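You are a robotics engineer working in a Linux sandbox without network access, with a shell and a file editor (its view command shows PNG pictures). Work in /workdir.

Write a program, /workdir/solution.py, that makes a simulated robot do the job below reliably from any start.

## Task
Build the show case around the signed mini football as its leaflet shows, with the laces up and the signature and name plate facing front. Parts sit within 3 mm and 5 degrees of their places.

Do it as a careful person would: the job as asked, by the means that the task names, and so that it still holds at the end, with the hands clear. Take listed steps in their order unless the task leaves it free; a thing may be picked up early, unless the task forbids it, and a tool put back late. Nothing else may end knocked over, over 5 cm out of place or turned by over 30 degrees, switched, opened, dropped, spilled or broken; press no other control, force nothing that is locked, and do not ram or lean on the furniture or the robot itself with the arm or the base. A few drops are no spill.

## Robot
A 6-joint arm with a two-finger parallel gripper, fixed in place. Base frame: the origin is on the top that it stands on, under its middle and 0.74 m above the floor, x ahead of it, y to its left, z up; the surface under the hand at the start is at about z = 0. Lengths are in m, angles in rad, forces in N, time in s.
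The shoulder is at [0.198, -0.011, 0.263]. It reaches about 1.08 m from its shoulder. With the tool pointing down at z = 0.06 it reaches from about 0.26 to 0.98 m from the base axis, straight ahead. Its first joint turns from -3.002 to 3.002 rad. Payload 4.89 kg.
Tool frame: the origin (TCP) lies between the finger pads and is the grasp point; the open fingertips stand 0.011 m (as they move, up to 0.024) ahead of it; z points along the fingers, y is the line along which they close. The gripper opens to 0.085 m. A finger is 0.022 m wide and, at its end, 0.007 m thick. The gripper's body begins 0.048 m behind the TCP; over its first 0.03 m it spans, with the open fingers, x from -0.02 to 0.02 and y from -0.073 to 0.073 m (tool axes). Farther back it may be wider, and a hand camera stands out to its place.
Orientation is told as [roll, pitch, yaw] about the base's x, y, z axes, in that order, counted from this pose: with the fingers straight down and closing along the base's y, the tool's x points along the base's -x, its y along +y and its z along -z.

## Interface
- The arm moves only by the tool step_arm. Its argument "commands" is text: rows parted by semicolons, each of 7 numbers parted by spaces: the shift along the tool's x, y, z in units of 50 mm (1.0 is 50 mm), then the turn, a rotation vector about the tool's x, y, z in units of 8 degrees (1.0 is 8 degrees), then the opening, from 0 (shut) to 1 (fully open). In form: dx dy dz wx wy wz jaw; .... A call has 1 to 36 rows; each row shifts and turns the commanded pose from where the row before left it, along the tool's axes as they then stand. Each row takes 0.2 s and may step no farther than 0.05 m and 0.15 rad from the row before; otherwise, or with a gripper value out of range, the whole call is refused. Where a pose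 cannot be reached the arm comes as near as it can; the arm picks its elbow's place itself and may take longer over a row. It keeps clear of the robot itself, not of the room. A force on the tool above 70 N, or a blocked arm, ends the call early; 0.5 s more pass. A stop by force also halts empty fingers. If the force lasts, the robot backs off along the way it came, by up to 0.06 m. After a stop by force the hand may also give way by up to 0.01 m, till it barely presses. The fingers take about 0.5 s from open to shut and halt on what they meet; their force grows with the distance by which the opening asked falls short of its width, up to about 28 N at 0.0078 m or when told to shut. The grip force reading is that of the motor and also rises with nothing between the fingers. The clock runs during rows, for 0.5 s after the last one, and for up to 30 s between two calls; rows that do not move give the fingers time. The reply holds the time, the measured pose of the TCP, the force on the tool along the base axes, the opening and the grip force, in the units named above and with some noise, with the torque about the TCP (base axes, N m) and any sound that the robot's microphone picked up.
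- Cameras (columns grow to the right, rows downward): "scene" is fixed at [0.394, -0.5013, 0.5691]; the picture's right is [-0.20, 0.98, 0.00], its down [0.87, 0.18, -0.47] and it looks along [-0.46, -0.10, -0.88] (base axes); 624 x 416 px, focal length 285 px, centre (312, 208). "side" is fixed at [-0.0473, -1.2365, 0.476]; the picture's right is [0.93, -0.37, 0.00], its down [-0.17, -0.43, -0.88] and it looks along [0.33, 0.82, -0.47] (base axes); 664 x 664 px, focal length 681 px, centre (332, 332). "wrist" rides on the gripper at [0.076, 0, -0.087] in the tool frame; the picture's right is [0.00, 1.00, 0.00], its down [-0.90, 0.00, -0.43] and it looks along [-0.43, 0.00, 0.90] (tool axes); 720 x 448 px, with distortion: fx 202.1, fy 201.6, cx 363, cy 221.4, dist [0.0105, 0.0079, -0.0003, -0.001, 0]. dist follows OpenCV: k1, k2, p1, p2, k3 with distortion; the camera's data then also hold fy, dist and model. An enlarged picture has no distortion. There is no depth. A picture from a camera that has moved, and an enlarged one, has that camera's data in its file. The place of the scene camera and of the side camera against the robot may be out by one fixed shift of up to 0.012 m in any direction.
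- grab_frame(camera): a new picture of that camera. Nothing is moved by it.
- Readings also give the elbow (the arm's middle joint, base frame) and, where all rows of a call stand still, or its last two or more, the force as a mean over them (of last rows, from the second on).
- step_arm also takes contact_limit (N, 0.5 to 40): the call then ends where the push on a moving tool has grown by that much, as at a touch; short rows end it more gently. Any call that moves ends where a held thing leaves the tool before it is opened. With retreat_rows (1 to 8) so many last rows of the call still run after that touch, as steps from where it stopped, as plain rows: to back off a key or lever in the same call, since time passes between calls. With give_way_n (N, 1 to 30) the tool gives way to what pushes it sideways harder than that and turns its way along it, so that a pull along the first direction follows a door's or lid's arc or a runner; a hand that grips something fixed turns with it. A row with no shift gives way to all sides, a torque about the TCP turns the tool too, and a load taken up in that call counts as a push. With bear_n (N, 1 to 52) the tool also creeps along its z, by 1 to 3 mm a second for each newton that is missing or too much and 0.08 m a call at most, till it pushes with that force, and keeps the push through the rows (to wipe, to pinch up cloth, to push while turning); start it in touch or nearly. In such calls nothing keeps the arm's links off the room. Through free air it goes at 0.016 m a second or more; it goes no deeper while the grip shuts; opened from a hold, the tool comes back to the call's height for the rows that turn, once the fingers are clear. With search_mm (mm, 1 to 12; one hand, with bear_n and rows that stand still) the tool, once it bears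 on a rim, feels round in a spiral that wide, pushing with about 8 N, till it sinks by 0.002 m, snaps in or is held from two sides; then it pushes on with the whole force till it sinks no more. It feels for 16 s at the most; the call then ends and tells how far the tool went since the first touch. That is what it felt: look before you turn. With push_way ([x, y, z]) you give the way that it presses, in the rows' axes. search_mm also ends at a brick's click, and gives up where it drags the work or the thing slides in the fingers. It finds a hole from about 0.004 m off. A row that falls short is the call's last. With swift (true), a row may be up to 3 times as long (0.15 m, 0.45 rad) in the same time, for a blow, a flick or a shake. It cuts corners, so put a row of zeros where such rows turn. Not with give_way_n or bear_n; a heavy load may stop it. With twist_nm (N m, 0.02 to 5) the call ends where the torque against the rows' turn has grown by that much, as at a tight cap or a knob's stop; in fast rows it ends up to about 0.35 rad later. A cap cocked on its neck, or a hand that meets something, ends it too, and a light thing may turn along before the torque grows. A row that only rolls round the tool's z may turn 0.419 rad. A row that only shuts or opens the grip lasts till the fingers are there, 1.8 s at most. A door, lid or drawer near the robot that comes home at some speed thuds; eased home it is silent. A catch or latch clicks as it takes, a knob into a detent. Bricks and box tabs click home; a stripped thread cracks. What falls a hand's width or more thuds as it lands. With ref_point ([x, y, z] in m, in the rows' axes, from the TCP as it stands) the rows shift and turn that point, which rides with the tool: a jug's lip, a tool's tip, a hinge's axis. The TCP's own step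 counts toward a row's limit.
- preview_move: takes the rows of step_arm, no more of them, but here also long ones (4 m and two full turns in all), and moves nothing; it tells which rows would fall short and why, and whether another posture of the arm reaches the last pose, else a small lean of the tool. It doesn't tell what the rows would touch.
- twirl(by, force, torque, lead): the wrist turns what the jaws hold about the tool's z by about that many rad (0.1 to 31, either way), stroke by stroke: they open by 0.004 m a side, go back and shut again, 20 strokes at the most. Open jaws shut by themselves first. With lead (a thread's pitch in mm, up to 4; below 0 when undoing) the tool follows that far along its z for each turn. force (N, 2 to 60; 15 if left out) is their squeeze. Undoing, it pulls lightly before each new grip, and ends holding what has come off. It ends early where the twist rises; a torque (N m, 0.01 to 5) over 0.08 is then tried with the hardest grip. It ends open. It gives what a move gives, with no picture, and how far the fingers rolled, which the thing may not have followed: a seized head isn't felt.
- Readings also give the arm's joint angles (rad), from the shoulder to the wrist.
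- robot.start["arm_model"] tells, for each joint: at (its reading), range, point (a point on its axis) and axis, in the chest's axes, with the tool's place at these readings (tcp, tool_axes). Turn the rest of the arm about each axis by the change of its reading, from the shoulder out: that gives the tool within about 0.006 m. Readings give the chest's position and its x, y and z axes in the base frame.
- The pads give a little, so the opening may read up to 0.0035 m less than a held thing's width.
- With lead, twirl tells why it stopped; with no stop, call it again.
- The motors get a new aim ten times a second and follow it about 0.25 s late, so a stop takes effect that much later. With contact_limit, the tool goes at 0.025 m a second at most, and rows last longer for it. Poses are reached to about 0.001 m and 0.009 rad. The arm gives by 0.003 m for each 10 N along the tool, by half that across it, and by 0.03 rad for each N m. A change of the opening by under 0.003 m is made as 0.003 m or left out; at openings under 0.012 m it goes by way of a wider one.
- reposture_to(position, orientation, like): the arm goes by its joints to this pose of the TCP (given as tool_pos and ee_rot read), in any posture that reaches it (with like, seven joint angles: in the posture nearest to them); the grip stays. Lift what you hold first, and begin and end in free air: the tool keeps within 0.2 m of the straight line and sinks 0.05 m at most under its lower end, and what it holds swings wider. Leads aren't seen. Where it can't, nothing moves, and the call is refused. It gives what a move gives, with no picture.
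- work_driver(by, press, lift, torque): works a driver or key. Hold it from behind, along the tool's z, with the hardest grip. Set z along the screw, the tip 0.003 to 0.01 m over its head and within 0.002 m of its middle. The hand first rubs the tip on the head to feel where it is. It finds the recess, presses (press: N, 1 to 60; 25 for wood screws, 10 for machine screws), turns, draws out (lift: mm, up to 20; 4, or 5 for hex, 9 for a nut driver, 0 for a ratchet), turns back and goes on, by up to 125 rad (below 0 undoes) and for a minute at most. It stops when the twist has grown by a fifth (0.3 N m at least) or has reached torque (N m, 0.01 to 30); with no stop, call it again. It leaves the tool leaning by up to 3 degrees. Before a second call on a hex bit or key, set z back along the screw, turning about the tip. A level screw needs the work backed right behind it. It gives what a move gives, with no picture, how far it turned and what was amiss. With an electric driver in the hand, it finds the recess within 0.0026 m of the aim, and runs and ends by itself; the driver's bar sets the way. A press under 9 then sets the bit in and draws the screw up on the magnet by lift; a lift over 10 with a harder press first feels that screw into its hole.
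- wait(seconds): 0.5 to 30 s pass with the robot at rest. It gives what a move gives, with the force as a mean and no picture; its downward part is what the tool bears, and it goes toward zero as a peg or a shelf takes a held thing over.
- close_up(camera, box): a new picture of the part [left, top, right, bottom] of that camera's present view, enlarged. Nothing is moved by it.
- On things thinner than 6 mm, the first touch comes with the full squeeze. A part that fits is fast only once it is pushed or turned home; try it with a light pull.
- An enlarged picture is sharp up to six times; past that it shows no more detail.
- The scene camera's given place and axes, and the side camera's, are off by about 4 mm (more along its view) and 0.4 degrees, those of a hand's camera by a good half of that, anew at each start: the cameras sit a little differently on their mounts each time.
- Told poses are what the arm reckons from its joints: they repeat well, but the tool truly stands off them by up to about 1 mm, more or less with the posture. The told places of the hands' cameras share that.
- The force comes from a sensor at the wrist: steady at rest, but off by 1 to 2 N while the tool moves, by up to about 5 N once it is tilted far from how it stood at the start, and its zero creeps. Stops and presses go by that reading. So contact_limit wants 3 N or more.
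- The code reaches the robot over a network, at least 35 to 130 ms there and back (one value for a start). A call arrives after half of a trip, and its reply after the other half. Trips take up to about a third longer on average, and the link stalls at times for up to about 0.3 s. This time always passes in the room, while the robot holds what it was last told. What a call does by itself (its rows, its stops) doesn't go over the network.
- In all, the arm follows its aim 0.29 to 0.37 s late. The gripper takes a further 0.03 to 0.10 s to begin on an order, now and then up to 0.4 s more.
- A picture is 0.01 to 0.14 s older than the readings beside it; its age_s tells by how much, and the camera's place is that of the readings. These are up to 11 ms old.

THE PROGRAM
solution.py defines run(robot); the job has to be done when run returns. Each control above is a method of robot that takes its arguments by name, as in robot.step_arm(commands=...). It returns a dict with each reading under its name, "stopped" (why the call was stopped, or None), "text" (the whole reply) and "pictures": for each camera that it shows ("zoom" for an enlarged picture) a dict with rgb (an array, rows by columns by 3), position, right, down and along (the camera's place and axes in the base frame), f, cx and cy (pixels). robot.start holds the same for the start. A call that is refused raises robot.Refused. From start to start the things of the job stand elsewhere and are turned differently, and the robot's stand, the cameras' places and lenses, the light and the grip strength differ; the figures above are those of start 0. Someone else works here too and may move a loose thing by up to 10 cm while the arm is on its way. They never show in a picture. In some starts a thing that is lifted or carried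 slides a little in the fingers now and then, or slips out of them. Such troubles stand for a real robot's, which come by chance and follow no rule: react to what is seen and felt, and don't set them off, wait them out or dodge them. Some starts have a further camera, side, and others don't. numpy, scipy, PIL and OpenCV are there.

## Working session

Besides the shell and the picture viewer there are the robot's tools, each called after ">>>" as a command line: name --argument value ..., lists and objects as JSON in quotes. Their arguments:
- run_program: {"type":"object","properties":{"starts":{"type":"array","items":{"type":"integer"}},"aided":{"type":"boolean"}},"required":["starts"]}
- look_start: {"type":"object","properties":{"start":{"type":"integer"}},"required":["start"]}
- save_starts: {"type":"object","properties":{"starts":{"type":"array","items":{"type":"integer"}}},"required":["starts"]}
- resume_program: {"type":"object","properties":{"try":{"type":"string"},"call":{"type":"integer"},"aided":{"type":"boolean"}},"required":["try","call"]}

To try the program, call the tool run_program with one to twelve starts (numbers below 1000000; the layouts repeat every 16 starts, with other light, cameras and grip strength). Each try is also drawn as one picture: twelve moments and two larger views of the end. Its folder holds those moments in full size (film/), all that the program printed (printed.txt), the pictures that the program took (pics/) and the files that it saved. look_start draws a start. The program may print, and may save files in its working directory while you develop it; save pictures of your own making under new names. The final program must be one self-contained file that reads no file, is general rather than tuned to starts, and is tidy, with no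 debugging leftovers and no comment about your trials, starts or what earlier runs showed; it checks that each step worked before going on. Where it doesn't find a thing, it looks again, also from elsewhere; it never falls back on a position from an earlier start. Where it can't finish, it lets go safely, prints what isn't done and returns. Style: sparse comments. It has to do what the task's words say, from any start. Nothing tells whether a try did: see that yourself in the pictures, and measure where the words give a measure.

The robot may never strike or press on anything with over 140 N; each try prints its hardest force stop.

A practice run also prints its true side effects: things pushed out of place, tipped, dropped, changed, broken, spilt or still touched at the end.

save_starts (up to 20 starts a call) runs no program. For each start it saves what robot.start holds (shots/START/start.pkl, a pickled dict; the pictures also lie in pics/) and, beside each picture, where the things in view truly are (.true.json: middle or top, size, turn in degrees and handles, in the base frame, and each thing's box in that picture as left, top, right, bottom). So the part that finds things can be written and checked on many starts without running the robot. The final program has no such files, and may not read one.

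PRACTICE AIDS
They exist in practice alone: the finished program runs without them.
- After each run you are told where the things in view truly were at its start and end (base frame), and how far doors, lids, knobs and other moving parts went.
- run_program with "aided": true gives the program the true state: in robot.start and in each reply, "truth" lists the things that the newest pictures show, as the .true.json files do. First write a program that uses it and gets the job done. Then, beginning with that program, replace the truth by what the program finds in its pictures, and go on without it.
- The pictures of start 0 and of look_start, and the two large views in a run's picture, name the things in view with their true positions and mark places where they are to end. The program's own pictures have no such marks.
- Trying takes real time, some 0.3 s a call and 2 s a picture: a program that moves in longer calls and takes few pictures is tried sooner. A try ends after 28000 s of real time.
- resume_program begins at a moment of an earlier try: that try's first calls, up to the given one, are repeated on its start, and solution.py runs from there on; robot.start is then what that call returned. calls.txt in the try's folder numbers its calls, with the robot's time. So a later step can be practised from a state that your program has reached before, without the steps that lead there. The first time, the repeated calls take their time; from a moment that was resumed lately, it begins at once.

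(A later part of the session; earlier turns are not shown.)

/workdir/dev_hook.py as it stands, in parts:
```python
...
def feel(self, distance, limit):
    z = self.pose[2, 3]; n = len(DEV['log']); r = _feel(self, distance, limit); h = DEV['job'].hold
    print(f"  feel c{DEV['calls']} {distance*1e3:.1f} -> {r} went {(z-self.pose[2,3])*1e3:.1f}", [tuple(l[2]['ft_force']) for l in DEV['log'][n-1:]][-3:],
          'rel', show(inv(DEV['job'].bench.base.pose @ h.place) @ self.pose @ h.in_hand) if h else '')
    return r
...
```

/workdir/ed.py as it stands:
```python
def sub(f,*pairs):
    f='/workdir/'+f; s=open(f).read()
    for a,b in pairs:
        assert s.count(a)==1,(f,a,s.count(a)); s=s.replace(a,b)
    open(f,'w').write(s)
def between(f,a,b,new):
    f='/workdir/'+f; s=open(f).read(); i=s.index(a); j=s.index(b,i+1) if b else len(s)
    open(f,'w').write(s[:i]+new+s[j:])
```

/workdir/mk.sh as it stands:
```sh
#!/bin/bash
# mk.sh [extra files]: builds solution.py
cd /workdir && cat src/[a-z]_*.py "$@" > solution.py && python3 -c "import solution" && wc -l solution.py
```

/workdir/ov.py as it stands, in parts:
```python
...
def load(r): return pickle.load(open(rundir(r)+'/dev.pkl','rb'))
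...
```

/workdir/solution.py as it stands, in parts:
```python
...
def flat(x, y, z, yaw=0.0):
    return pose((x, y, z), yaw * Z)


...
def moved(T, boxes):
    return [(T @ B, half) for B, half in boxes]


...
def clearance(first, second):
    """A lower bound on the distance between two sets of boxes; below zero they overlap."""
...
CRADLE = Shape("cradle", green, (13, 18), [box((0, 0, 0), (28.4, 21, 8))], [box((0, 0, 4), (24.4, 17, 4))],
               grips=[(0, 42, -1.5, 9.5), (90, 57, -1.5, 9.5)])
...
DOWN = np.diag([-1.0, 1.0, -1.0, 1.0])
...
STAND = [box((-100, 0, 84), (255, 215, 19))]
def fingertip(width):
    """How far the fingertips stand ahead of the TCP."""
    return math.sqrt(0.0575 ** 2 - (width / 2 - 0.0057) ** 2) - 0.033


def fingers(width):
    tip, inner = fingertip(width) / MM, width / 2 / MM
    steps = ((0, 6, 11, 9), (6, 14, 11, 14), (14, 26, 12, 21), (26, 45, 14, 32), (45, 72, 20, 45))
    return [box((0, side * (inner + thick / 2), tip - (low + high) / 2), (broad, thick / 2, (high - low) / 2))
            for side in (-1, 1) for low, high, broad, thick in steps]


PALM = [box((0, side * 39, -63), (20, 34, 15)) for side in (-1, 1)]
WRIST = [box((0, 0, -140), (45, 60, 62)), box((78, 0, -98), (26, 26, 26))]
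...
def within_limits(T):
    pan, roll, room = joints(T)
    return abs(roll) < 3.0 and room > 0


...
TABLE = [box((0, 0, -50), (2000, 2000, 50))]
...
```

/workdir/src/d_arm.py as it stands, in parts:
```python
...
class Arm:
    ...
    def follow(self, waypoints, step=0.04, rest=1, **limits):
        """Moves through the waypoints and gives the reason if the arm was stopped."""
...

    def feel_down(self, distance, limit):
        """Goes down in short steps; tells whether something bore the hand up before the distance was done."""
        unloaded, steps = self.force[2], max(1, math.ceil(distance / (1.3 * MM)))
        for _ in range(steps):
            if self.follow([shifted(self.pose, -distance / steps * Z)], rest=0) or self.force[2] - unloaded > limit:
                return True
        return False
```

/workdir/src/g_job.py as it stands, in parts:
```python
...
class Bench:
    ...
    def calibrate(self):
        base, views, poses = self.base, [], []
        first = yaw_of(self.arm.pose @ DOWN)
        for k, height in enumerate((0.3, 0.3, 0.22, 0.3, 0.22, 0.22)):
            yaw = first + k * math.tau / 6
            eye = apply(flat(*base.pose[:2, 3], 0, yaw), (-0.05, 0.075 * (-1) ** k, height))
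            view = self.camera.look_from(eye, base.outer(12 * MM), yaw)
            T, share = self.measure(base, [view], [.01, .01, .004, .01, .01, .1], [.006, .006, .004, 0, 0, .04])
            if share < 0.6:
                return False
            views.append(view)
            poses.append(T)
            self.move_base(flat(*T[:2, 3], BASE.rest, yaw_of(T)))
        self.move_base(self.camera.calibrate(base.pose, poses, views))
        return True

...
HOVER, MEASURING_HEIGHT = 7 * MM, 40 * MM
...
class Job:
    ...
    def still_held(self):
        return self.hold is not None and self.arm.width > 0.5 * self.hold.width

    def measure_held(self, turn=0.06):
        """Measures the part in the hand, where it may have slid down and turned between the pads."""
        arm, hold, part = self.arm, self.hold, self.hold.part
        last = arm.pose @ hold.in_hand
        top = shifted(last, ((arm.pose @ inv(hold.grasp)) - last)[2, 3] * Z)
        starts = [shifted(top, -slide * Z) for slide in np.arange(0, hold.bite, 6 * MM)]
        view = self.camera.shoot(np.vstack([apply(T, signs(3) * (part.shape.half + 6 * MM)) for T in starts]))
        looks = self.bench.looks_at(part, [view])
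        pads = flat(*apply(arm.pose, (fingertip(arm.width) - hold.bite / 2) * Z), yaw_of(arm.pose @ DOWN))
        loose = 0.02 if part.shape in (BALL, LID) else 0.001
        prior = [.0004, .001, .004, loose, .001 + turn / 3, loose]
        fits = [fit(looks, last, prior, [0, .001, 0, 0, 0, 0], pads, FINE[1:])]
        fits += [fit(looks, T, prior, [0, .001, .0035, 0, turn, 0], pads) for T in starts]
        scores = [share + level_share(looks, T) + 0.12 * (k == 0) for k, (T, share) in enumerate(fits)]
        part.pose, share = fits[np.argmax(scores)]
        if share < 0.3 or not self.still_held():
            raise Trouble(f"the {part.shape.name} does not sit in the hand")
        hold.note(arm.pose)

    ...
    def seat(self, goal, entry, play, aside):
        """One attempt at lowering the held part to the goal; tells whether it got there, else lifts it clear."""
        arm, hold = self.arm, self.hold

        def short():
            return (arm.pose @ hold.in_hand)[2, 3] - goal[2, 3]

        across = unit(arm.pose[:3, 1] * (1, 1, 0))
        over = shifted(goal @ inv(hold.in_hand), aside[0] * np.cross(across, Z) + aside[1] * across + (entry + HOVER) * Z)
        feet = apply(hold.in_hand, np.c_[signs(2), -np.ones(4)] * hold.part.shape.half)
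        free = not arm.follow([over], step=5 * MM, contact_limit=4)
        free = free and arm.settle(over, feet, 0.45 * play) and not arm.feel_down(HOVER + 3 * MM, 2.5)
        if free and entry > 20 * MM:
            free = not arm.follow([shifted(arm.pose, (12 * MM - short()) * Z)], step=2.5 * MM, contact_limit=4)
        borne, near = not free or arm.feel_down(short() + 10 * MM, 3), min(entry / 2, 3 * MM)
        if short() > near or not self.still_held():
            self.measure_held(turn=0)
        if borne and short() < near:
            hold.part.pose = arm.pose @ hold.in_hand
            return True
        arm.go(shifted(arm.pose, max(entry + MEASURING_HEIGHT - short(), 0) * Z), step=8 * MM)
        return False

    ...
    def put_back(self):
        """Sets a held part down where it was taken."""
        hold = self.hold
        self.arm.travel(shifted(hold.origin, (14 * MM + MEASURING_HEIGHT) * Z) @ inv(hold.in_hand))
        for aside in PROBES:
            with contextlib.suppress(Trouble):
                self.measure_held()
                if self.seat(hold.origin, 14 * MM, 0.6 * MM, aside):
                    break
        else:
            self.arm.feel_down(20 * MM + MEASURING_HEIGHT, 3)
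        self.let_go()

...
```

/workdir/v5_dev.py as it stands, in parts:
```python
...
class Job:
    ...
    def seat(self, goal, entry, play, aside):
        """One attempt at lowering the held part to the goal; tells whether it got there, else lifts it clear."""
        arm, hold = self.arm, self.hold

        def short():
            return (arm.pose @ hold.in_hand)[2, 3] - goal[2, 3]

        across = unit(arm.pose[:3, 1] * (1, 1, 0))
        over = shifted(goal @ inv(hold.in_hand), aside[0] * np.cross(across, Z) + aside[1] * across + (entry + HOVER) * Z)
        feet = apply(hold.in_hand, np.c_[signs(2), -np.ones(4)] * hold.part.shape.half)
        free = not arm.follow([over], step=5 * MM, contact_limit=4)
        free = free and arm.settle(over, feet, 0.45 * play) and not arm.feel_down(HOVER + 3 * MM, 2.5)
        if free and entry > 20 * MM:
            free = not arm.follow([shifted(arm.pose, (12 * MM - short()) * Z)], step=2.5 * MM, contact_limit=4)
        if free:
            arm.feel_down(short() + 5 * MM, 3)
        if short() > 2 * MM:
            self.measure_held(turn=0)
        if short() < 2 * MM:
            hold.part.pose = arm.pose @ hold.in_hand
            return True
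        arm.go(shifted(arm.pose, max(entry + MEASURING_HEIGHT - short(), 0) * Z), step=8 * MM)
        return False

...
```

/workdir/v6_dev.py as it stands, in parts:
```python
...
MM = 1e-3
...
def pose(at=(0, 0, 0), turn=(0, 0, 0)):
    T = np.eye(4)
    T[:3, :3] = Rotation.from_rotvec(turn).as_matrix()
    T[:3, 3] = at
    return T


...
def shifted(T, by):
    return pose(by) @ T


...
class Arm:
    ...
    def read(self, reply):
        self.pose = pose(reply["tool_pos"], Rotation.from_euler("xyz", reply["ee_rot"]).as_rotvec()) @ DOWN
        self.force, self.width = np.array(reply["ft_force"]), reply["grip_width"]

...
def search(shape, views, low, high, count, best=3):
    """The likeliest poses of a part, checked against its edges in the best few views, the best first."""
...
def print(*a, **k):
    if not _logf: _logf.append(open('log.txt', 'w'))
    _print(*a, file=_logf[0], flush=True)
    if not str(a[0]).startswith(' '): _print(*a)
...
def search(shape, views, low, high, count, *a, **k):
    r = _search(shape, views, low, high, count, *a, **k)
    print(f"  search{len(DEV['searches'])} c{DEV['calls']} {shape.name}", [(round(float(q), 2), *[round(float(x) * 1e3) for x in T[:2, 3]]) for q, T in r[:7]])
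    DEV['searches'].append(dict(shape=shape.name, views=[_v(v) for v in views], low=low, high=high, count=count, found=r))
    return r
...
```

```bash
cd /workdir; ./lg 025_start35 260 | grep -n -B8 -A24 "does not sit" | grep -v search
```

```text
34- feel c107 10.6 -> True went 0.6 [(-0.7, -0.2, -0.2), (-0.4, -0.3, 1.1), (-0.5, 0.6, 5.7)] rel [-0.2 -0.4 -0. ] [-0.1 0.1 -0. ]
35- grip c108 61.7 -> 62.5 0.0 [-0.3 -0.1 0.3] tool [306.5 -417.5 64.2] [-0.5 1. 165.9] t 185.7
36- fit22 c110 measure_base base 0.92 by [-0. 0.1 0.2] [-0. -0. 0.] -> [309.8 -408.5 11.2] [-0. 0.1 165.7] ERR [0.8 -0.5 0.2] yaw 166.0 tilt 0
37- fit23 c111 check football 0.77 by [-1.1 -0.5 0.5] [0. 0.5 -0.1] -> [308.5 -417.8 55.1] [-0. 0.6 165.6] ERR [0.5 -0.8 1.1] yaw 166.0 tilt 0
38- fit24 c117 inspect name plate 0.97 by [-0.3 0.5 0.7] [0.2 0. -0.2] -> [343.7 -95.7 22.7] [0.2 0. 94.5] ERR [0.7 -0.7 0.7] yaw -85.0 tilt 0
39- fit25 c120 take name plate 0.97 by [0.2 -0.7 -0. ] [0. 0. 0.7] -> [343. -95.9 22. ] [-0.2 0. -84.8] ERR [0. -0.9 -0. ] yaw -85.0 tilt 0
40- grip c122 0.0 -> 2.9 34.0 [-0.7 0.5 0.9] tool [343.5 -96.2 43.7] [-0.2 0.3 -84.8] t 206.2
41- fit26 c125 measure_held name plate 0.29 by [-0.1 0.2 -1. ] [0. -0. -0.] -> [325. -350.4 76. ] [0.4 0.1 165.6] ERR [0. -0.4 -1. ] yaw 166.0 tilt 0 slid 1.0 0 [0.29 0.3 0.28 0.33]
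42:trying again: the name plate does not sit in the hand
43- fit30 c127 measure_held name plate 0.45 by [0. 0.3 -0.4] [-0. -0.2 -0. ] -> [343.1 -96.7 76.2] [-0.1 0.1 -84.9] ERR [0.1 -0.7 0.2] yaw -85.0 tilt 0 slid 0.4 0 [0.45 0.51 0.62 0.61]
44- settle True 5 calls, off [-0.2 0.23 -0.28] max 0.31 tilt [-2.1 1.8 0. ]
45- feel c141 10.0 -> False went 8.9 [(-0.2, -0.3, 0.4), (-0.2, 0.2, 0.4), (-0.2, 0.1, -0.2)] rel [45.2 -251.3 6.5] [-0.2 0.1 109.5]
46- STOP 153 stopped in row 1: the force on the tool passed its limit at 80 N (the readings are from after the stop); the commanded pose is now the measured one [1.2, -0.7, 1.3] [0.3436, -0.0963, 0.0423]
47- TEXT 153 stops so far: 1, the hardest at 80 N
48- TEXT 153 stopped in row 1: the force on the tool passed its limit at 80 N (the readings are from after the stop); the commanded pose is now the measured one
49- feel c153 21.8 -> True went 13.6 [(0.6, -1.1, 1.0), (0.3, -0.4, 2.3), (1.2, -0.7, 1.3)] rel [44. -250.9 -7.1] [-0.1 -0.1 109.4]
50- STOP 154 stopped in row 1: the force on the tool passed its limit at 70 N (the readings are from after the stop); the commanded pose is now the measured one [0.2, -0.4, 0.5] [0.3434, -0.0959, 0.0412]
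51- TEXT 154 stops so far: 2, the hardest at 80 N
52- TEXT 154 stopped in row 1: the force on the tool passed its limit at 70 N (the readings are from after the stop); the commanded pose is now the measured one
53- grip c154 12.9 -> 16.1 0.2 [0.2 -0.4 0.5] tool [343.4 -95.9 41.2] [-0.1 0.4 -84.9] t 250.2
54- TEXT 155 stops so far: 2, the hardest at 80 N
55- TEXT 157 stops so far: 2, the hardest at 80 N
56- TEXT 160 stops so far: 2, the hardest at 80 N
59- TEXT 163 stops so far: 2, the hardest at 80 N
60- TEXT 166 stops so far: 2, the hardest at 80 N
61- fit34 c167 inspect name plate 0.90 by [1.2 -2. -1.3] [0.4 -0. 0. ] -> [345.2 -94.3 20.7] [0.4 -0. 95.1] ERR [2.2 -0.3 -1.3] yaw -85.0 tilt 0
62- TEXT 169 stops so far: 2, the hardest at 80 N
63- fit35 c170 take name plate 0.93 by [0.2 -1.7 -0. ] [0.1 0. 0.7] -> [343.5 -94.7 22. ] [-0.4 0. -84.3] ERR [0.5 -0.7 0. ] yaw -85.0 tilt 0
64- TEXT 171 stops so far: 2, the hardest at 80 N
65- TEXT 172 stops so far: 2, the hardest at 80 N
66- grip c172 0.0 -> 2.9 33.6 [-2.7 -0.2 0.2] tool [343.8 -94.1 44. ] [-0.4 -0.1 -84.6] t 280.9
```

```bash
cd /workdir; cat > t_feel.py <<'E'
import glob,sys,re,collections
R=collections.defaultdict(list)
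for d in sorted(glob.glob('/workdir/runs/'+sys.argv[1])):
    L=open(d+'/log.txt').read().splitlines(); name=None
    for i,l in enumerate(L):
        m=re.search(r' take (\D+) \d',l)
        if m: name=m.group(1)
        if l.startswith('  feel') and i+1<len(L) and L[i+1].startswith('  grip'):
            f=[float(x) for x in re.findall(r', (-?[\d.]+)\)',l)]
            z=float(l.split('rel [')[1].split(']')[0].split()[2])
            R[name].append((z,f[-1]))
for k,v in R.items():
    print(k,' '.join(f'{z:.1f}/{f:.0f}' for z,f in sorted(v)[:14]),'...',' '.join(f'{z:.1f}/{f:.0f}' for z,f in sorted(v)[-4:]))
E
python3 t_feel.py '0[12][589]_*'; python3 - <<'E'
import pickle
import sys; sys.path.insert(0,'/workdir')
D=pickle.load(open('/workdir/runs/025_start35/dev.pkl','rb'))
for c,k,r in D['log']:
    if 141<=c<=155: print(c,r['tool_pos'],r['ft_force'],r['torque'],r['grip_width'],r['gripper_force'])
E
```

```text
cradle -0.7/7 -0.5/3 -0.5/4 -0.5/8 -0.4/3 -0.3/5 -0.3/6 -0.2/3 -0.2/3 -0.2/4 -0.2/6 -0.2/6 -0.2/6 -0.2/7 ... -0.0/4 0.1/4 0.2/5 0.3/3
football -0.1/3 -0.0/6 -0.0/6 0.1/6 0.1/6 0.2/3 0.2/6 0.2/6 0.3/5 0.4/3 0.4/3 0.4/6 0.5/4 0.5/5 ... 0.7/6 0.9/3 1.1/6 1.3/4
name plate -5.5/0 -3.1/5 -1.7/6 -0.8/5 -0.5/4 -0.4/3 -0.3/4 -0.2/5 -0.2/5 -0.2/6 0.0/3 0.0/4 0.1/3 0.1/4 ... 0.4/6 0.5/4 0.5/5 0.9/6
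post -4.5/-2 -1.0/7 -0.8/6 -0.7/4 -0.6/3 -0.6/4 -0.6/4 -0.6/5 -0.6/6 -0.6/9 -0.5/2 -0.5/3 -0.5/4 -0.5/4 ... 0.8/5 0.9/3 0.9/3 19.2/4
short pane -5.6/-0 -3.2/3 -1.1/4 -1.1/6 -1.0/5 -0.9/8 -0.6/3 -0.5/5 -0.4/3 -0.4/5 -0.4/7 -0.4/8 -0.3/3 -0.3/5 ... 0.5/5 0.5/6 1.0/5 1.2/3
long pane -5.8/-0 -5.8/-0 -5.6/0 -5.5/1 -5.3/-1 -5.2/-1 -4.8/5 -4.7/1 -4.4/3 -4.1/-1 -4.1/3 -4.0/2 -3.8/0 -2.3/3 ... 0.1/5 0.2/4 0.5/7 0.8/4
lid -0.7/2 -0.4/3 -0.2/2 -0.2/3 -0.1/3 -0.1/4 -0.0/2 0.1/2 0.2/3 0.2/4 0.3/4 1.2/3 1.3/5 1.4/7 ... 1.6/3 1.7/2 1.7/4 1.9/4
141 [0.3426, -0.0957, 0.0559] [-0.2, 0.1, -0.2] [-0.03, -0.05, 0.01] 0.0029 33.6
142 [0.3428, -0.0959, 0.0538] [-0.3, 0.3, 0.2] [-0.07, -0.08, 0.01] 0.0029 33.9
143 [0.3428, -0.096, 0.0526] [-0.4, -0.1, 0.2] [-0.02, -0.07, 0.01] 0.0029 33.2
144 [0.3429, -0.0959, 0.0517] [-0.3, -0.2, 0.0] [0.0, -0.07, 0.01] 0.0029 33.5
145 [0.3428, -0.0958, 0.0504] [-0.3, -0.1, 0.2] [-0.01, -0.1, 0.0] 0.0029 33.7
146 [0.3428, -0.0959, 0.0495] [-0.2, 0.0, 0.0] [-0.01, -0.09, 0.01] 0.0029 33.4
147 [0.3429, -0.0958, 0.0474] [-0.4, 0.2, 0.4] [-0.05, -0.08, 0.02] 0.0029 33.8
148 [0.3428, -0.0959, 0.0463] [-0.4, 0.2, 0.4] [-0.05, -0.09, 0.01] 0.0029 34.0
149 [0.3428, -0.0959, 0.0452] [0.0, 0.2, 0.5] [-0.05, -0.04, 0.01] 0.0029 33.9
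150 [0.3426, -0.0957, 0.0441] [0.1, 0.1, 0.4] [-0.04, -0.03, 0.01] 0.0029 34.0
151 [0.3429, -0.0957, 0.0436] [0.6, -1.1, 1.0] [0.01, -0.03, 0.01] 0.0029 33.6
152 [0.3431, -0.0961, 0.0426] [0.3, -0.4, 2.3] [0.0, -0.01, 0.01] 0.0029 34.1
153 [0.3436, -0.0963, 0.0423] [1.2, -0.7, 1.3] [0.01, 0.06, -0.01] 0.0029 34.3
154 [0.3434, -0.0959, 0.0412] [0.2, -0.4, 0.5] [0.01, -0.02, 0.01] 0.0161 0.2
155 [0.3439, -0.0959, 0.0772] [0.0, -0.5, -0.1] [0.05, -0.02, -0.01] 0.0128 0.0
```

```bash
cd /workdir; for s in 14 15 33 34 35 36 39 41 42 43 44; do echo "s$s"; ./lg 025_start$s 200 | grep -E "(take|measure_held|check) football" | sed 's/fit[0-9]* c[0-9]* //; s/football //; s/->.*ERR/ERR/' | cut -c1-110; done; python3 sm.py '025*' | grep -v "^ "
```

```text
s14
 take 0.79 by [-0.8 0.3 0.9] [0. 0. 0.1] ERR [-0.5 0.5 0.9] yaw -90.0 tilt 0
 measure_held 0.62 by [-0.2 -0.1 -0. ] [-0. 0.3 -0.1] ERR [-1. 1. 0.6] yaw -94.0 tilt 0 slid 0.0 0 [0.62 0.62 
 check 0.78 by [-0.2 0.2 0.4] [-0. 0.8 0.2] ERR [-0.3 0.8 1.1] yaw -94.0 tilt 0
s15
 take 0.82 by [0.5 0.1 0.7] [-0. 0.1 0.1] ERR [-0.1 1.4 0.7] yaw -95.0 tilt 0
 measure_held 0.69 by [0.7 0.2 1.2] [-0. 1.4 -0.2] ERR [-0.2 1. 1.9] yaw 81.0 tilt 0 slid -1.2 0 [0.69 0.7 0.5
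 check 0.80 by [1. 0.3 0.8] [-0. 0.7 -0.2] ERR [-0.1 0.8 1.6] yaw 81.0 tilt 1
s33
 take 0.73 by [0.6 0.4 0.6] [0. -0. 0.] ERR [0.8 -0.4 0.6] yaw -83.0 tilt 0
 measure_held 0.65 by [0.6 0. 0.7] [0. 1.4 0.4] ERR [0. -0. 1.3] yaw 102.0 tilt 0 slid -0.7 0 [0.65 0.65 0.28 
 check 0.75 by [-0.8 0.2 1. ] [-0. -1. -0.1] ERR [0. 0. 1.4] yaw 101.0 tilt 0
s34
 take 0.83 by [0.4 0.1 0.6] [-0. 0.1 0.2] ERR [-0.6 0.1 0.6] yaw -84.0 tilt 0
 measure_held 0.68 by [0. 0.7 1. ] [-0. 0.6 -0.1] ERR [-0.6 -0.4 1.6] yaw 74.0 tilt 1 slid -1.0 0 [0.68 0.68 0
 check 0.82 by [0.5 -0. 0.7] [-0. 1. 0.1] ERR [-1.3 -0.9 1.6] yaw 75.0 tilt 0
s35
 take 0.75 by [-0.2 -0.4 0.3] [-0. 0. 0.2] ERR [0.2 0.1 0.3] yaw -85.0 tilt 0
 measure_held 0.67 by [-0.9 -0.1 0.3] [-0. -0.5 0. ] ERR [0.1 -0.4 0. ] yaw 166.0 tilt 0 slid -0.3 0 [0.67 0.6
 check 0.77 by [-1.1 -0.5 0.5] [0. 0.5 -0.1] ERR [0.5 -0.8 1.1] yaw 166.0 tilt 0
s36
 take 0.79 by [0.1 0.1 0.5] [-0. 0.1 0.1] ERR [-0.8 0.2 0.5] yaw -79.0 tilt 0
 measure_held 0.69 by [0.2 -0.5 0.7] [-0. 0.8 -0.2] ERR [-1. 0.1 1.2] yaw -90.0 tilt 0 slid -0.7 0 [0.69 0.7 0
 check 0.82 by [0.5 -0.2 0.5] [0. 0.6 -0.2] ERR [-0.3 0.4 1.2] yaw -90.0 tilt 0
s39
 take 0.80 by [-0.3 0.1 0.6] [-0. 0. 0.1] ERR [0.3 0.2 0.6] yaw -83.0 tilt 0
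 measure_held 0.67 by [-0.3 0.5 0.1] [-0. -0.1 -0. ] ERR [0.6 0.2 1.3] yaw -10.0 tilt 1 slid -0.1 0 [0.67 0.67
 check 0.78 by [-0.5 -1. 0.6] [0. 0.8 -0. ] ERR [0.3 0.2 1.1] yaw -9.0 tilt 0
s41
 take 0.71 by [0.4 0.2 0.8] [0. 0. 0.1] ERR [0.9 1.1 0.8] yaw -87.0 tilt 0
 measure_held 0.65 by [-0.1 -0.6 0.6] [-0. 0.4 -0.2] ERR [1. 1. 0.5] yaw 84.0 tilt 0 slid -0.6 0 [0.65 0.65 0.
 check 0.76 by [0.2 -0.5 0.4] [0. 0.8 0.1] ERR [0.5 0.6 1. ] yaw 85.0 tilt 0
s42
 take 0.63 by [0. -0.2 0.3] [-0. 0. 0.1] ERR [0.7 0.5 0.3] yaw -94.0 tilt 0
 measure_held 0.58 by [-0.3 -0.1 0.2] [-0. 0.3 -0.2] ERR [0.5 0.4 0.6] yaw -92.0 tilt 0 slid -0.2 0 [0.58 0.58
 check 0.73 by [0.2 0.5 0.2] [-0. 0.7 -0. ] ERR [1.1 0.6 0.7] yaw -92.0 tilt 0
s43
 take 0.80 by [-0.6 -0.1 1.1] [-0. 0.1 0.1] ERR [1.1 0.6 1.1] yaw -90.0 tilt 0
 measure_held 0.66 by [0.2 0.9 0.4] [-0. 1. -0.2] ERR [1.1 -0.1 1.2] yaw -90.0 tilt 0 slid -0.4 0 [0.66 0.64 0
 check 0.78 by [0.5 0.6 0.7] [-0. 0.9 -0.1] ERR [0.5 0.2 1.5] yaw -90.0 tilt 0
s44
 take 0.81 by [-0.4 0.3 0.8] [0. -0.1 -0.2] ERR [-0.3 -0.4 0.8] yaw -85.0 tilt 0
 measure_held 0.69 by [-0. -0.7 -1.1] [-0. 0.9 0.3] ERR [0. -0. 1.7] yaw 101.0 tilt 1 slid 1.1 0 [0.69 0.69 0.
 check 0.74 by [-1. -0.4 0.6] [0. -0.8 -0.4] ERR [-0.1 0.6 1.3] yaw 101.0 tilt 0
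025_start14 729 n=12 worst post 0.8mm 2deg tilt 0 
025_start15 672 n=12 worst football 1.6mm 0deg tilt 0 
025_start33 681 n=12 worst football 1.3mm 0deg tilt 0 
025_start34 689 n=12 worst name plate 0.9mm 0deg tilt 3 
025_start35 689 n=12 worst football 1.5mm 0deg tilt 0 
025_start36 718 n=12 worst long pane 1.5mm 0deg tilt 0 
025_start38 117 n=12 worst name plate 346.4mm 7deg tilt 0 FAIL 
025_start39 621 n=12 worst lid 1.5mm 0deg tilt 0 
025_start41 667 n=12 worst post 1.5mm 0deg tilt 0 
025_start42 667 n=12 worst lid 1.3mm 0deg tilt 0 
025_start43 701 n=12 worst short pane 2.2mm 0deg tilt 0 
025_start44 711 n=12 worst football 2.2mm 0deg tilt 0 
```

```bash
cd /workdir; python3 - <<'E'
import glob,re
for d in sorted(glob.glob('runs/0[12]*')):
    try: L=open(d+'/log.txt').read().splitlines()
    except: continue
    name=None;g=None
    for i,l in enumerate(L):
        m=re.search(r' take (\D+) \d',l)
        if m: name=m.group(1)
        if l.startswith('  grip') and ' 0.0 -> ' in l: g=(int(l.split()[1][1:]),[float(x) for x in l.split('tool [')[1].split(']')[0].split()])
        if 'STOP' in l and 'left the tool' in l:
            p=[float(x)*1e3 for x in l.split('[')[-1].strip(']').split(',')]
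            print(d[5:],name,'calls after grip',int(l.split()[1])-g[0],'moved',[round(a-b) for a,b in zip(p,g[1])], '|', [x for x in L[i+1:] if not x.startswith(' ')][1:2])
E
```

```text
015_start6 post calls after grip 2 moved [-49, 144, 106] | ['stopped: the post failed too often; not built in: post, post, post, post, short pane, short pane, long pane, long pane, lid']
017_start2 short pane calls after grip 1 moved [2, 1, 56] | ['trying again: the arm did not get there (stopped in row 7: the held thing left the tool; the commanded pose is now the measured one)']
017_start2 lid calls after grip 1 moved [5, 1, 48] | ['trying again: the base is nowhere to be seen']
017_start2 lid calls after grip 24 moved [172, -19, 336] | ['trying again: the base is nowhere to be seen']
017_start6 lid calls after grip 6 moved [3, -347, 278] | ['stopped: no lid is to be seen; not built in: lid']
018_start12 lid calls after grip 1 moved [13, 1, 51] | ['the show case is built']
018_start3 lid calls after grip 1 moved [28, 2, 86] | ['the show case is built']
018_start4 post calls after grip 2 moved [-37, 267, 54] | ['trying again: the post is not where it was']
024_start12 post calls after grip 2 moved [-46, 60, 120] | ['the show case is built']
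025_start15 lid calls after grip 1 moved [3, -1, 37] | ['the show case is built']
025_start33 post calls after grip 1 moved [0, 0, 44] | ['trying again: the arm did not get there (stopped in row 3: the held thing left the tool; the commanded pose is now the measured one)']
025_start33 post calls after grip 2 moved [4, 26, 119] | ['the show case is built']
025_start36 cradle calls after grip 1 moved [0, 0, 51] | ['the show case is built']
025_start42 short pane calls after grip 1 moved [1, 0, 72] | ['the show case is built']
025_start44 post calls after grip 1 moved [-1, 0, 47] | ['the show case is built']
```

```bash
cd /workdir; ./lg 018_start4 170 | grep -B4 -A16 "STOP.*left the tool" | grep -v TEXT | cut -c1-170; echo; ./lg 024_start12 170 | grep -B3 -A7 "STOP.*left the tool" | grep -v TEXT; echo;  ./lg 025_start33 170 | grep -B2 -A6 "STOP.*left the tool" | grep -v TEXT
```

```text
 fit62 c328 check post 0.94 by [0.1 -0.1 -0.4] [-0.1 -0.2 -0.2] -> [198.3 -580.6 52.1] [-0.1 -0.2 0. ] ERR [-0.7 -0.6 -0.9] yaw -90.0 tilt 0
 fit63 c360 inspect post 1.00 by [0.1 -0.3 0.4] [-0.1 -0.1 0.2] -> [325.1 -847.4 53.9] [-0.1 -0.1 1.3] ERR [0.1 -0.4 -0.1] yaw -90.0 tilt 0
 fit64 c376 take post 0.98 by [-0.1 0.4 -0.3] [-0. 0. -0.8] -> [325. -847.1 53.2] [-0.1 -0.1 0.5] ERR [-0. -0.1 -0.8] yaw -90.0 tilt 0
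 grip c378 0.0 -> 14.9 24.8 [1. -0.3 0.6] tool [323.2 -846.6 90.9] [0. 11.9 -179.6] t 375.1
 STOP 380 stopped in row 12: the held thing left the tool; the commanded pose is now the measured one [1.5, -0.1, 0.3] [0.2858, -0.5801, 0.1448]
trying again: the arm did not get there (stopped in row 12: the held thing left the tool; the commanded pose is now the measured one)
 grip c381 10.0 -> 10.0 0.0 [1.3 -0.3 0.8] tool [285.8 -580.1 144.8] [-0.1 12.2 -179.8] t 382.9
 search9 c388 long pane [(0.74, 368, -685), (0.52, 249, -683), (0.21, 368, -739), (0.1, 249, -733), (0.06, 190, -666), (0.06, 306, -666), (0.04, 307, -735)]
 search10 c388 short pane [(0.45, 305, -683), (0.43, 368, -668), (0.36, 190, -683), (0.25, 368, -705), (0.22, 249, -678), (0.12, 249, -735)]
 search11 c388 post [(0.62, 288, -580), (0.34, 235, -605), (0.3, 217, -605), (0.3, 273, -600), (0.27, 200, -605), (0.25, 253, -605), (0.23, 397, -730)]
 fit65 c394 inspect post 0.30 by [5.5 5.4 -0.4] [-0. -0.3 0.2] -> [240.4 -599.2 53.1] [-0. -0.3 0.4]
trying again: the post is not where it was
 search12 c400 long pane [(0.43, 248, -683), (0.11, 309, -701), (0.09, 364, -683), (0.07, 191, -700), (0.04, 248, -760)]
 search13 c400 short pane [(0.67, 309, -684), (0.5, 191, -682), (0.37, 364, -666), (0.21, 248, -685), (0.07, 248, -643)]
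 search14 c400 post [(0.52, 288, -581), (0.36, 265, -603), (0.33, 224, -607), (0.33, 283, -607), (0.33, 240, -607), (0.3, 204, -603), (0.27, 193, -603)]
 fit66 c406 inspect post 0.27 by [5. 6. 2.] [-0. -0.6 0.6] -> [228.6 -601.2 55.5] [-0. -0.6 -0.8]
trying again: the post is not where it was
 search15 c412 long pane [(0.47, 248, -683), (0.09, 365, -683), (0.08, 192, -660), (0.05, 306, -672)]
 search16 c412 short pane [(0.51, 306, -683), (0.47, 192, -682), (0.21, 248, -666), (0.17, 247, -699), (0.17, 365, -655), (0.02, 394, -631)]
 search17 c412 post [(0.47, 288, -580), (0.35, 219, -607), (0.34, 236, -607), (0.34, 202, -603), (0.32, 275, -607), (0.31, 262, -607), (0.3, 188, -607)]

 fit47 c225 inspect post 0.99 by [-0.4 0.1 0.4] [0.1 -0.1 0.7] -> [324.5 -734.9 53.9] [0.1 -0.1 -0. ] ERR [-0.5 0.1 -0.1] yaw -90.0 tilt 0
 fit48 c228 take post 1.00 by [0.6 -0.3 0.2] [0. 0. -0.] -> [325.1 -735.3 53.7] [0.1 -0.1 -0. ] ERR [0.1 -0.3 -0.3] yaw -90.0 tilt 0
 grip c230 0.0 -> 14.8 25.6 [-0.2 -0.2 0. ] tool [324.4 -735.6 90.3] [0. 0.1 -0.3] t 291.7
 STOP 232 stopped in row 5: the held thing left the tool; the commanded pose is now the measured one [-0.1, -0.4, 0.3] [0.2782, -0.6759, 0.2099]
trying again: the arm did not get there (stopped in row 5: the held thing left the tool; the commanded pose is now the measured one)
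 grip c233 10.0 -> 10.0 0.0 [0.3 -0.1 -0.1] tool [277.9 -675.6 210. ] [0.1 0.1 3.1] t 297.7
 search9 c240 long pane [(0.59, 365, -630), (0.53, 247, -633), (0.06, 306, -616), (0.06, 189, -616)]
 search10 c240 short pane [(0.37, 189, -633), (0.35, 247, -622), (0.32, 305, -633), (0.31, 364, -648), (0.28, 365, -619), (0.15, 247, -661)]
 search11 c240 post [(0.54, 325, -735), (0.51, 325, -797), (0.41, 225, -798), (0.24, 290, -512), (0.2, 335, -736), (0.19, 256, -506), (0.19, 241, -802)]
 fit49 c252 inspect post 0.99 by [-0.2 0.5 0.2] [0.1 0.1 -1.5] -> [325.1 -734.6 53.7] [0.1 0.1 -1.3] ERR [-0.9 0.4 -0.3] yaw -91.0 tilt 0

 fit34 c169 take post 1.00 by [0.1 -0.7 0.1] [-0.1 0. 1.4] -> [225.2 -735. 53.6] [0. 0. -1.3] ERR [0.2 -0. -0.4] yaw -90.0 tilt 0
 grip c171 0.0 -> 15.2 33.3 [0.7 0.7 1.1] tool [226. -735.1 90.8] [0.2 -0.2 -1.4] t 238.8
 STOP 172 stopped in row 7: the held thing left the tool; the commanded pose is now the measured one [0.6, 0.0, -0.3] [0.2256, -0.7351, 0.1344]
trying again: the arm did not get there (stopped in row 7: the held thing left the tool; the commanded pose is now the measured one)
 grip c173 10.0 -> 10.0 0.0 [0.6 0.1 -1.1] tool [225.5 -734.9 134.5] [0.2 -0.2 -1.4] t 241.9
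 search9 c180 long pane [(0.54, 247, -633), (0.41, 364, -632), (0.11, 246, -580), (0.08, 192, -651), (0.08, 305, -594), (0.06, 307, -650), (0.06, 192, -596)]
 search10 c180 short pane [(0.43, 307, -632), (0.43, 192, -634), (0.32, 246, -619), (0.21, 364, -617), (0.17, 364, -662), (0.16, 247, -665), (0.15, 246, -586)]
 search11 c180 post [(0.62, 325, -735), (0.58, 225, -735), (0.39, 225, -797), (0.39, 325, -797), (0.2, 239, -734), (0.19, 334, -734), (0.14, 303, -666)]
--
 fit36 c190 take post 1.00 by [0.4 -0.6 0. ] [-0.2 0. 1.6] -> [225.4 -735. 53.5] [-0. 0.2 -2.2] ERR [0.4 -0. -0.5] yaw -91.0 tilt 0
 grip c192 0.0 -> 15.2 34.3 [-0.3 0.9 -0.1] tool [225.8 -734.8 90.3] [0.1 0.3 -2. ] t 269.9
 STOP 194 stopped in row 3: the held thing left the tool; the commanded pose is now the measured one [-0.6, -0.4, 0.6] [0.2298, -0.7083, 0.2096]
trying again: the arm did not get there (stopped in row 3: the held thing left the tool; the commanded pose is now the measured one)
 grip c195 10.0 -> 10.0 0.0 [0. -0.1 0.2] tool [229.6 -708. 210.1] [-0.2 0.3 -0.7] t 275.6
 search12 c202 long pane [(0.46, 248, -633), (0.37, 364, -633), (0.08, 191, -650), (0.07, 307, -650), (0.04, 246, -552), (0.01, 400, -686)]
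 search13 c202 short pane [(0.45, 308, -633), (0.45, 191, -633), (0.23, 364, -650), (0.22, 248, -625), (0.19, 364, -617), (0.12, 248, -662)]
 search14 c202 post [(0.53, 325, -735), (0.5, 225, -735), (0.35, 225, -797), (0.34, 325, -797), (0.17, 333, -736), (0.15, 305, -674), (0.12, 360, -682)]
```

```bash
cd /workdir; python3 sm.py '025*' | grep "^ " | sed 's/<the arm[^>]*>//g' | cut -c1-260; echo; for r in 015_start6 017_start6 018_start4; do ./lg $r 200 | grep -E "measure_held|left the tool" | grep -v "TEXT\|trying" | awk '{print $4,$5,$7,$8,$9,$10}' | grep -v "^row" | tr '\n' ';' | cut -c1-700; echo; done
```

```text
     crad. foot. plat. post. post. post. post. sp. sp. lp. lp. lid.
     crad. foot. plat(4).. post. post. post. post(2). sp. sp. lp. lp. lid<the fingers missed the lid> lid[OUT z86] lid.
     crad. foot. plat. post[OUT z134] post[OUT z210] post. post(4). post.(20) post. sp. sp.(25) lp. lp. lid.
     crad. foot. plat. post. post. post. post. sp. sp. lp. lp. lid.
     crad. foot. plat<the name plate does not sit in the hand>.[stop][stop] plat.. post. post post post. post. post. post sp. sp. lp. lp. lid.
    <the cradle is not where it was> crad[OUT z78] crad(4). foot. plat. post. post. post. post. sp. sp. lp. lp. lid.
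    <the cradle is not where it was> !!stopped: no cradle is to be seen; not built in: cradle, foot
     crad. foot. plat. post. post.... post. post. sp. sp. lp. lp. lid.
     crad. foot. plat. post. post. post. post. sp. sp. lp. lp. lid.
     crad. foot. plat. post. post. post(2). post. sp. sp[OUT z149] sp. lp. lp. lid.
     crad. foot. plat.. post. post. post. post. sp. sp. lp. lp. lid<the fingers missed the lid> lid.
     crad. foot. plat. post. post. post post[OUT z138] post. post.. sp. sp. lp. lp. lid.

cradle 1.00 [-0.6 0.5 -0.9] [-0.;football 0.61 [-0.3 -0.7 0.3] [0.1;name plate by [0. -0.8 -0.2];post 0.55 [0.1 1. 5.2] [0.;post 0.58 [-0. 0. -0.4] [0.;post 0.59 [0.1 0. 3.4] [-0.;post 0.59 [-0. 0.3 -0. ];post 0.55 [-0. -0.1 -0. ];post 0.56 [0. -0.2 -0.8] [-0.;post 0.50 [-0.1 -0.2 -4.5] [0.;post 0.58 [0.1 0.4 4.3] [0.;post 0.47 [0. -0.3 -0.1] [-0.;post 0.56 [0. 0.6 0.5] [0.;post 0.65 [0.1 -0.6 0.1] [0.;post 0.51 [0.1 -0.1 1.2] [-0.;post 0.54 [0. 0.2 -0. ];post 0.64 [-0. 0.2 -1.2] [-0.;post 0.61 [0. -0.2 -0.3] [-0.;post 0.65 [-0. -0.1 -0.2] [0.;post 0.69 [0.1 -0.1 0.2] [0.;post 0.61 [-0. 0.4 -0.1] [0.;post 0.59 [-0.1 -0.1 -0.3] [0.;post 0.60 [-0. -0.2 -0.1] [0.;in row the held thing left;

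cradle 0.59 [0.1 -0.4 -0.6] [-0.;football 0.60 [-0.3 -0.6 0.2] [0.1;name plate by [0.1 -0.5 0.6];post 0.69 [0.1 -0.1 -0.7] [0.;post 0.69 [0.2 -0.2 -0.2] [0.;post 0.68 [0.2 0.1 -0.1] [0.;post 0.69 [0.2 -0.2 -0.2] [-0.;post 0.68 [0.2 -0.3 0.4] [-0.;post 0.67 [0.1 -0.4 -7.4] [-0.;post 0.76 [-0. -0.3 -1.3] [-0.;post 0.76 [0.1 0.2 -3.9] [0.;post 0.74 [0.1 -0. -0.6] [-0.;post 0.91 [-0.1 -0.3 -6.4] [-0.;post 0.64 [0.2 -0.4 -0.7] [-0.;post 0.68 [0.1 0.1 -0. ];post 0.66 [0.1 -0.1 -0.2] [-0.;post 0.69 [0.1 0.1 -0.1] [-0.;post 0.59 [-0. 0.2 -0.5] [-0.;post 0.74 [0.1 -0.4 0.2] [0.;post 0.64 [0.1 0.2 0.3] [0.;post 0.69 [0. -0.2 0. ];post 0.56 [-0. 0. -0.2] [-0.;post 0.64 [0. 0.2 0.1] [-0.;post 0.59 [-0.1

cradle 0.99 [0.1 0.2 -0.4] [-0.;football 0.63 [-0.1 -0.3 6.8] [-0.;name plate by [0.1 -0.3 0.2];post 0.91 [0. -0.1 -0.7] [0.;post 0.84 [0.1 0. -0.1] [0.;post 0.96 [0. -0.1 0.2] [-0.;in row the held thing left;
```

```bash
cd /workdir; cat ed.py; cat dev_tilt.py; grep -h PREVIEW runs/0[12]*/log.txt | sed 's/PREVIEW [0-9]*//; s/[0-9.]\+/N/g' | cut -c1-170 | sort | uniq -c | sort -rn | head -8
python3 - <<'E'
from ed import *
between('src/d_arm.py','    def feel_down(','\0' if False else 'return False\n' ,'') if False else None
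s=open('src/d_arm.py').read()
i=s.index('    def feel_down(')
s=s[:i]+'''    def feel_down(self, height, limit):
        """Goes down to a height in short steps; tells whether something bore the hand up on the way."""
        unloaded = self.force[2]
        for _ in range(math.ceil((self.pose[2, 3] - height) / (0.8 * MM))):
            if self.follow([shifted(self.pose, -1.3 * MM * Z)], rest=0) or self.force[2] - unloaded > limit:
                return True
            if self.pose[2, 3] < height:
                break
        return False
'''
open('src/d_arm.py','w').write(s)
sub('src/g_job.py',
("not arm.feel_down(HOVER + 3 * MM, 2.5)","not arm.feel_down(over[2, 3] - HOVER - 2 * MM, 2.5)"),
("""        borne, near = not free or arm.feel_down(short() + 10 * MM, 3), min(entry / 2, 3 * MM)
""","""        if free:
            arm.feel_down((goal @ hold.grasp)[2, 3] - 0.6 * MM, 3)
        near = min(entry / 2, 3 * MM)
"""),
("if borne and short() < near:","if short() < near:"),
("self.arm.feel_down(20 * MM + MEASURING_HEIGHT, 3)","self.arm.feel_down((hold.origin @ hold.grasp)[2, 3], 3)"),
("if share < 0.3 or not self.still_held():","if share < 0.15 or not self.still_held():"))
sub('dev_hook.py',('{distance*1e3:.1f} -> {r}','to {distance*1e3:.1f} -> {r}'))
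E
```

```text
def sub(f,*pairs):
    f='/workdir/'+f; s=open(f).read()
    for a,b in pairs:
        assert s.count(a)==1,(f,a,s.count(a)); s=s.replace(a,b)
    open(f,'w').write(s)
def between(f,a,b,new):
    f='/workdir/'+f; s=open(f).read(); i=s.index(a); j=s.index(b,i+1) if b else len(s)
    open(f,'w').write(s[:i]+new+s[j:])

_let = Job.let_go
def let_go(self):
    if self.hold and self.hold.part.shape is PLATE and not DEV.get('tilted'):
        DEV['tilted'] = 1
        foot = self.arm.pose @ self.hold.in_hand @ pose(-9 * MM * Z)
        self.arm.follow([foot @ pose(turn=-0.13 * X) @ inv(foot) @ self.arm.pose], rest=2)
        self.check = lambda part, place: (setattr(part, 'built_in', True), setattr(part, 'pose', self.bench.base.pose @ place), delattr(self, 'check'))
    _let(self)
Job.let_go = let_go
del STEPS[8:]
    692    would fall short: row N, N (row N: joint N at its end (N is at the shoulder); short by N m and N rad; no clear posture reaches the last pose from here)
    576    would fall short: row N (row N: joint N at its end (N is at the shoulder); short by N m and N rad; no clear posture reaches the last pose from here)
    309    would fall short: row N (row N: joint N at its end (N is at the shoulder); short by N m and N rad; no clear posture reaches the last pose from here; it does with the t
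    213    would fall short: row N, N (row N: joint N at its end (N is at the shoulder); short by N m and N rad; no clear posture reaches the last pose from here; it does with th
    161    would fall short: row N (row N: the arm would meet the robot's body; short by N m and N rad; no clear posture reaches the last pose from here; it does with the tool tu
    134    would fall short: row N, N, N (row N: joint N at its end (N is at the shoulder); short by N m and N rad; no clear posture reaches the last pose from here)
     57    would fall short: row N, N (row N: joint N at its end (N is at the shoulder); short by N m and N rad; another posture of the arm reaches the last pose)
     56    would fall short: row N (row N: joint N at its end (N is at the shoulder); short by N m and N rad; another posture of the arm reaches the last pose)
```

```bash
cd /workdir; ./mk.sh >/dev/null; cat > t_draw.py <<'E'
from solution import *
def grasps(shape, leans):
    for (turn, width, tip, bite), flip, lean in itertools.product(shape.grips, (0, 180), leans):
        depth = (bite / 2 - 11 * abs(math.sin(lean))) / math.cos(lean) * MM - fingertip(width * MM)
        grasp = flat(0, 0, (tip + bite / 2) * MM, math.radians(turn + flip)) @ DOWN @ pose(turn=lean * Y)
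        yield grasp @ pose(depth * Z), width * MM, bite * MM, lean
for y in (-.22,-.205,-.19,-.175,-.166,-.15,-.135):
    row=[]
    for yaw in (0,20,45,70,90):
        P=flat(.081,y,.008,math.radians(yaw)); best=(-1,)
        for (g,w,b,lean),skew in itertools.product(grasps(CRADLE,np.radians([48,56,64,70,-48,-56,-64,-70])),(0,.2,-.2)):
            take=P@flat(0,0,-.004,skew)@g
            hand=fingers(w+.02)+PALM+WRIST
            if not within_limits(take): continue
            c=[clearance(moved(take,h),o) for h,o in((hand,STAND),(PALM+WRIST,TABLE))]
            if min(c)>best[0]: best=(min(c),round(math.degrees(lean)),skew,round(w*1e3))
        row.append(f"{best[0]*1e3:5.1f} {best[1:]}")
    print(y,' | '.join(row))
E
python3 t_draw.py
```

```text
-0.22  32.3 (48, 0, 57) |  29.0 (56, -0.2, 57) |  14.8 (64, -0.2, 57) |  29.1 (56, 0.2, 42) |  31.7 (48, 0, 42)
-0.205  27.2 (56, 0, 57) |  16.3 (56, -0.2, 57) |  10.3 (64, -0.2, 57) |  16.0 (64, 0.2, 42) |  25.7 (56, 0, 42)
-0.19  14.8 (64, 0, 57) |  14.8 (64, -0.2, 57) |   4.9 (70, 0.2, 42) |  15.8 (64, 0.2, 42) |  16.0 (64, 0, 42)
-0.175  14.4 (64, 0, 57) |   9.7 (64, -0.2, 57) |   4.0 (70, -0.2, 57) |   9.2 (64, 0.2, 42) |  14.4 (64, 0, 42)
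-0.166  10.4 (64, 0, 57) |   5.8 (64, -0.2, 57) |   3.3 (70, -0.2, 57) |   5.2 (64, 0.2, 42) |  10.4 (64, 0, 42)
-0.15   4.9 (70, 0, 42) |   4.0 (70, -0.2, 57) |  -9.9 (70, 0.2, 57) |   4.9 (70, 0.2, 42) |   4.9 (70, 0, 42)
-0.135   4.9 (70, 0, 42) |   4.0 (70, -0.2, 42) | -14.0 (70, 0.2, 57) |   1.4 (70, 0.2, 57) |   4.0 (70, 0, 57)
```

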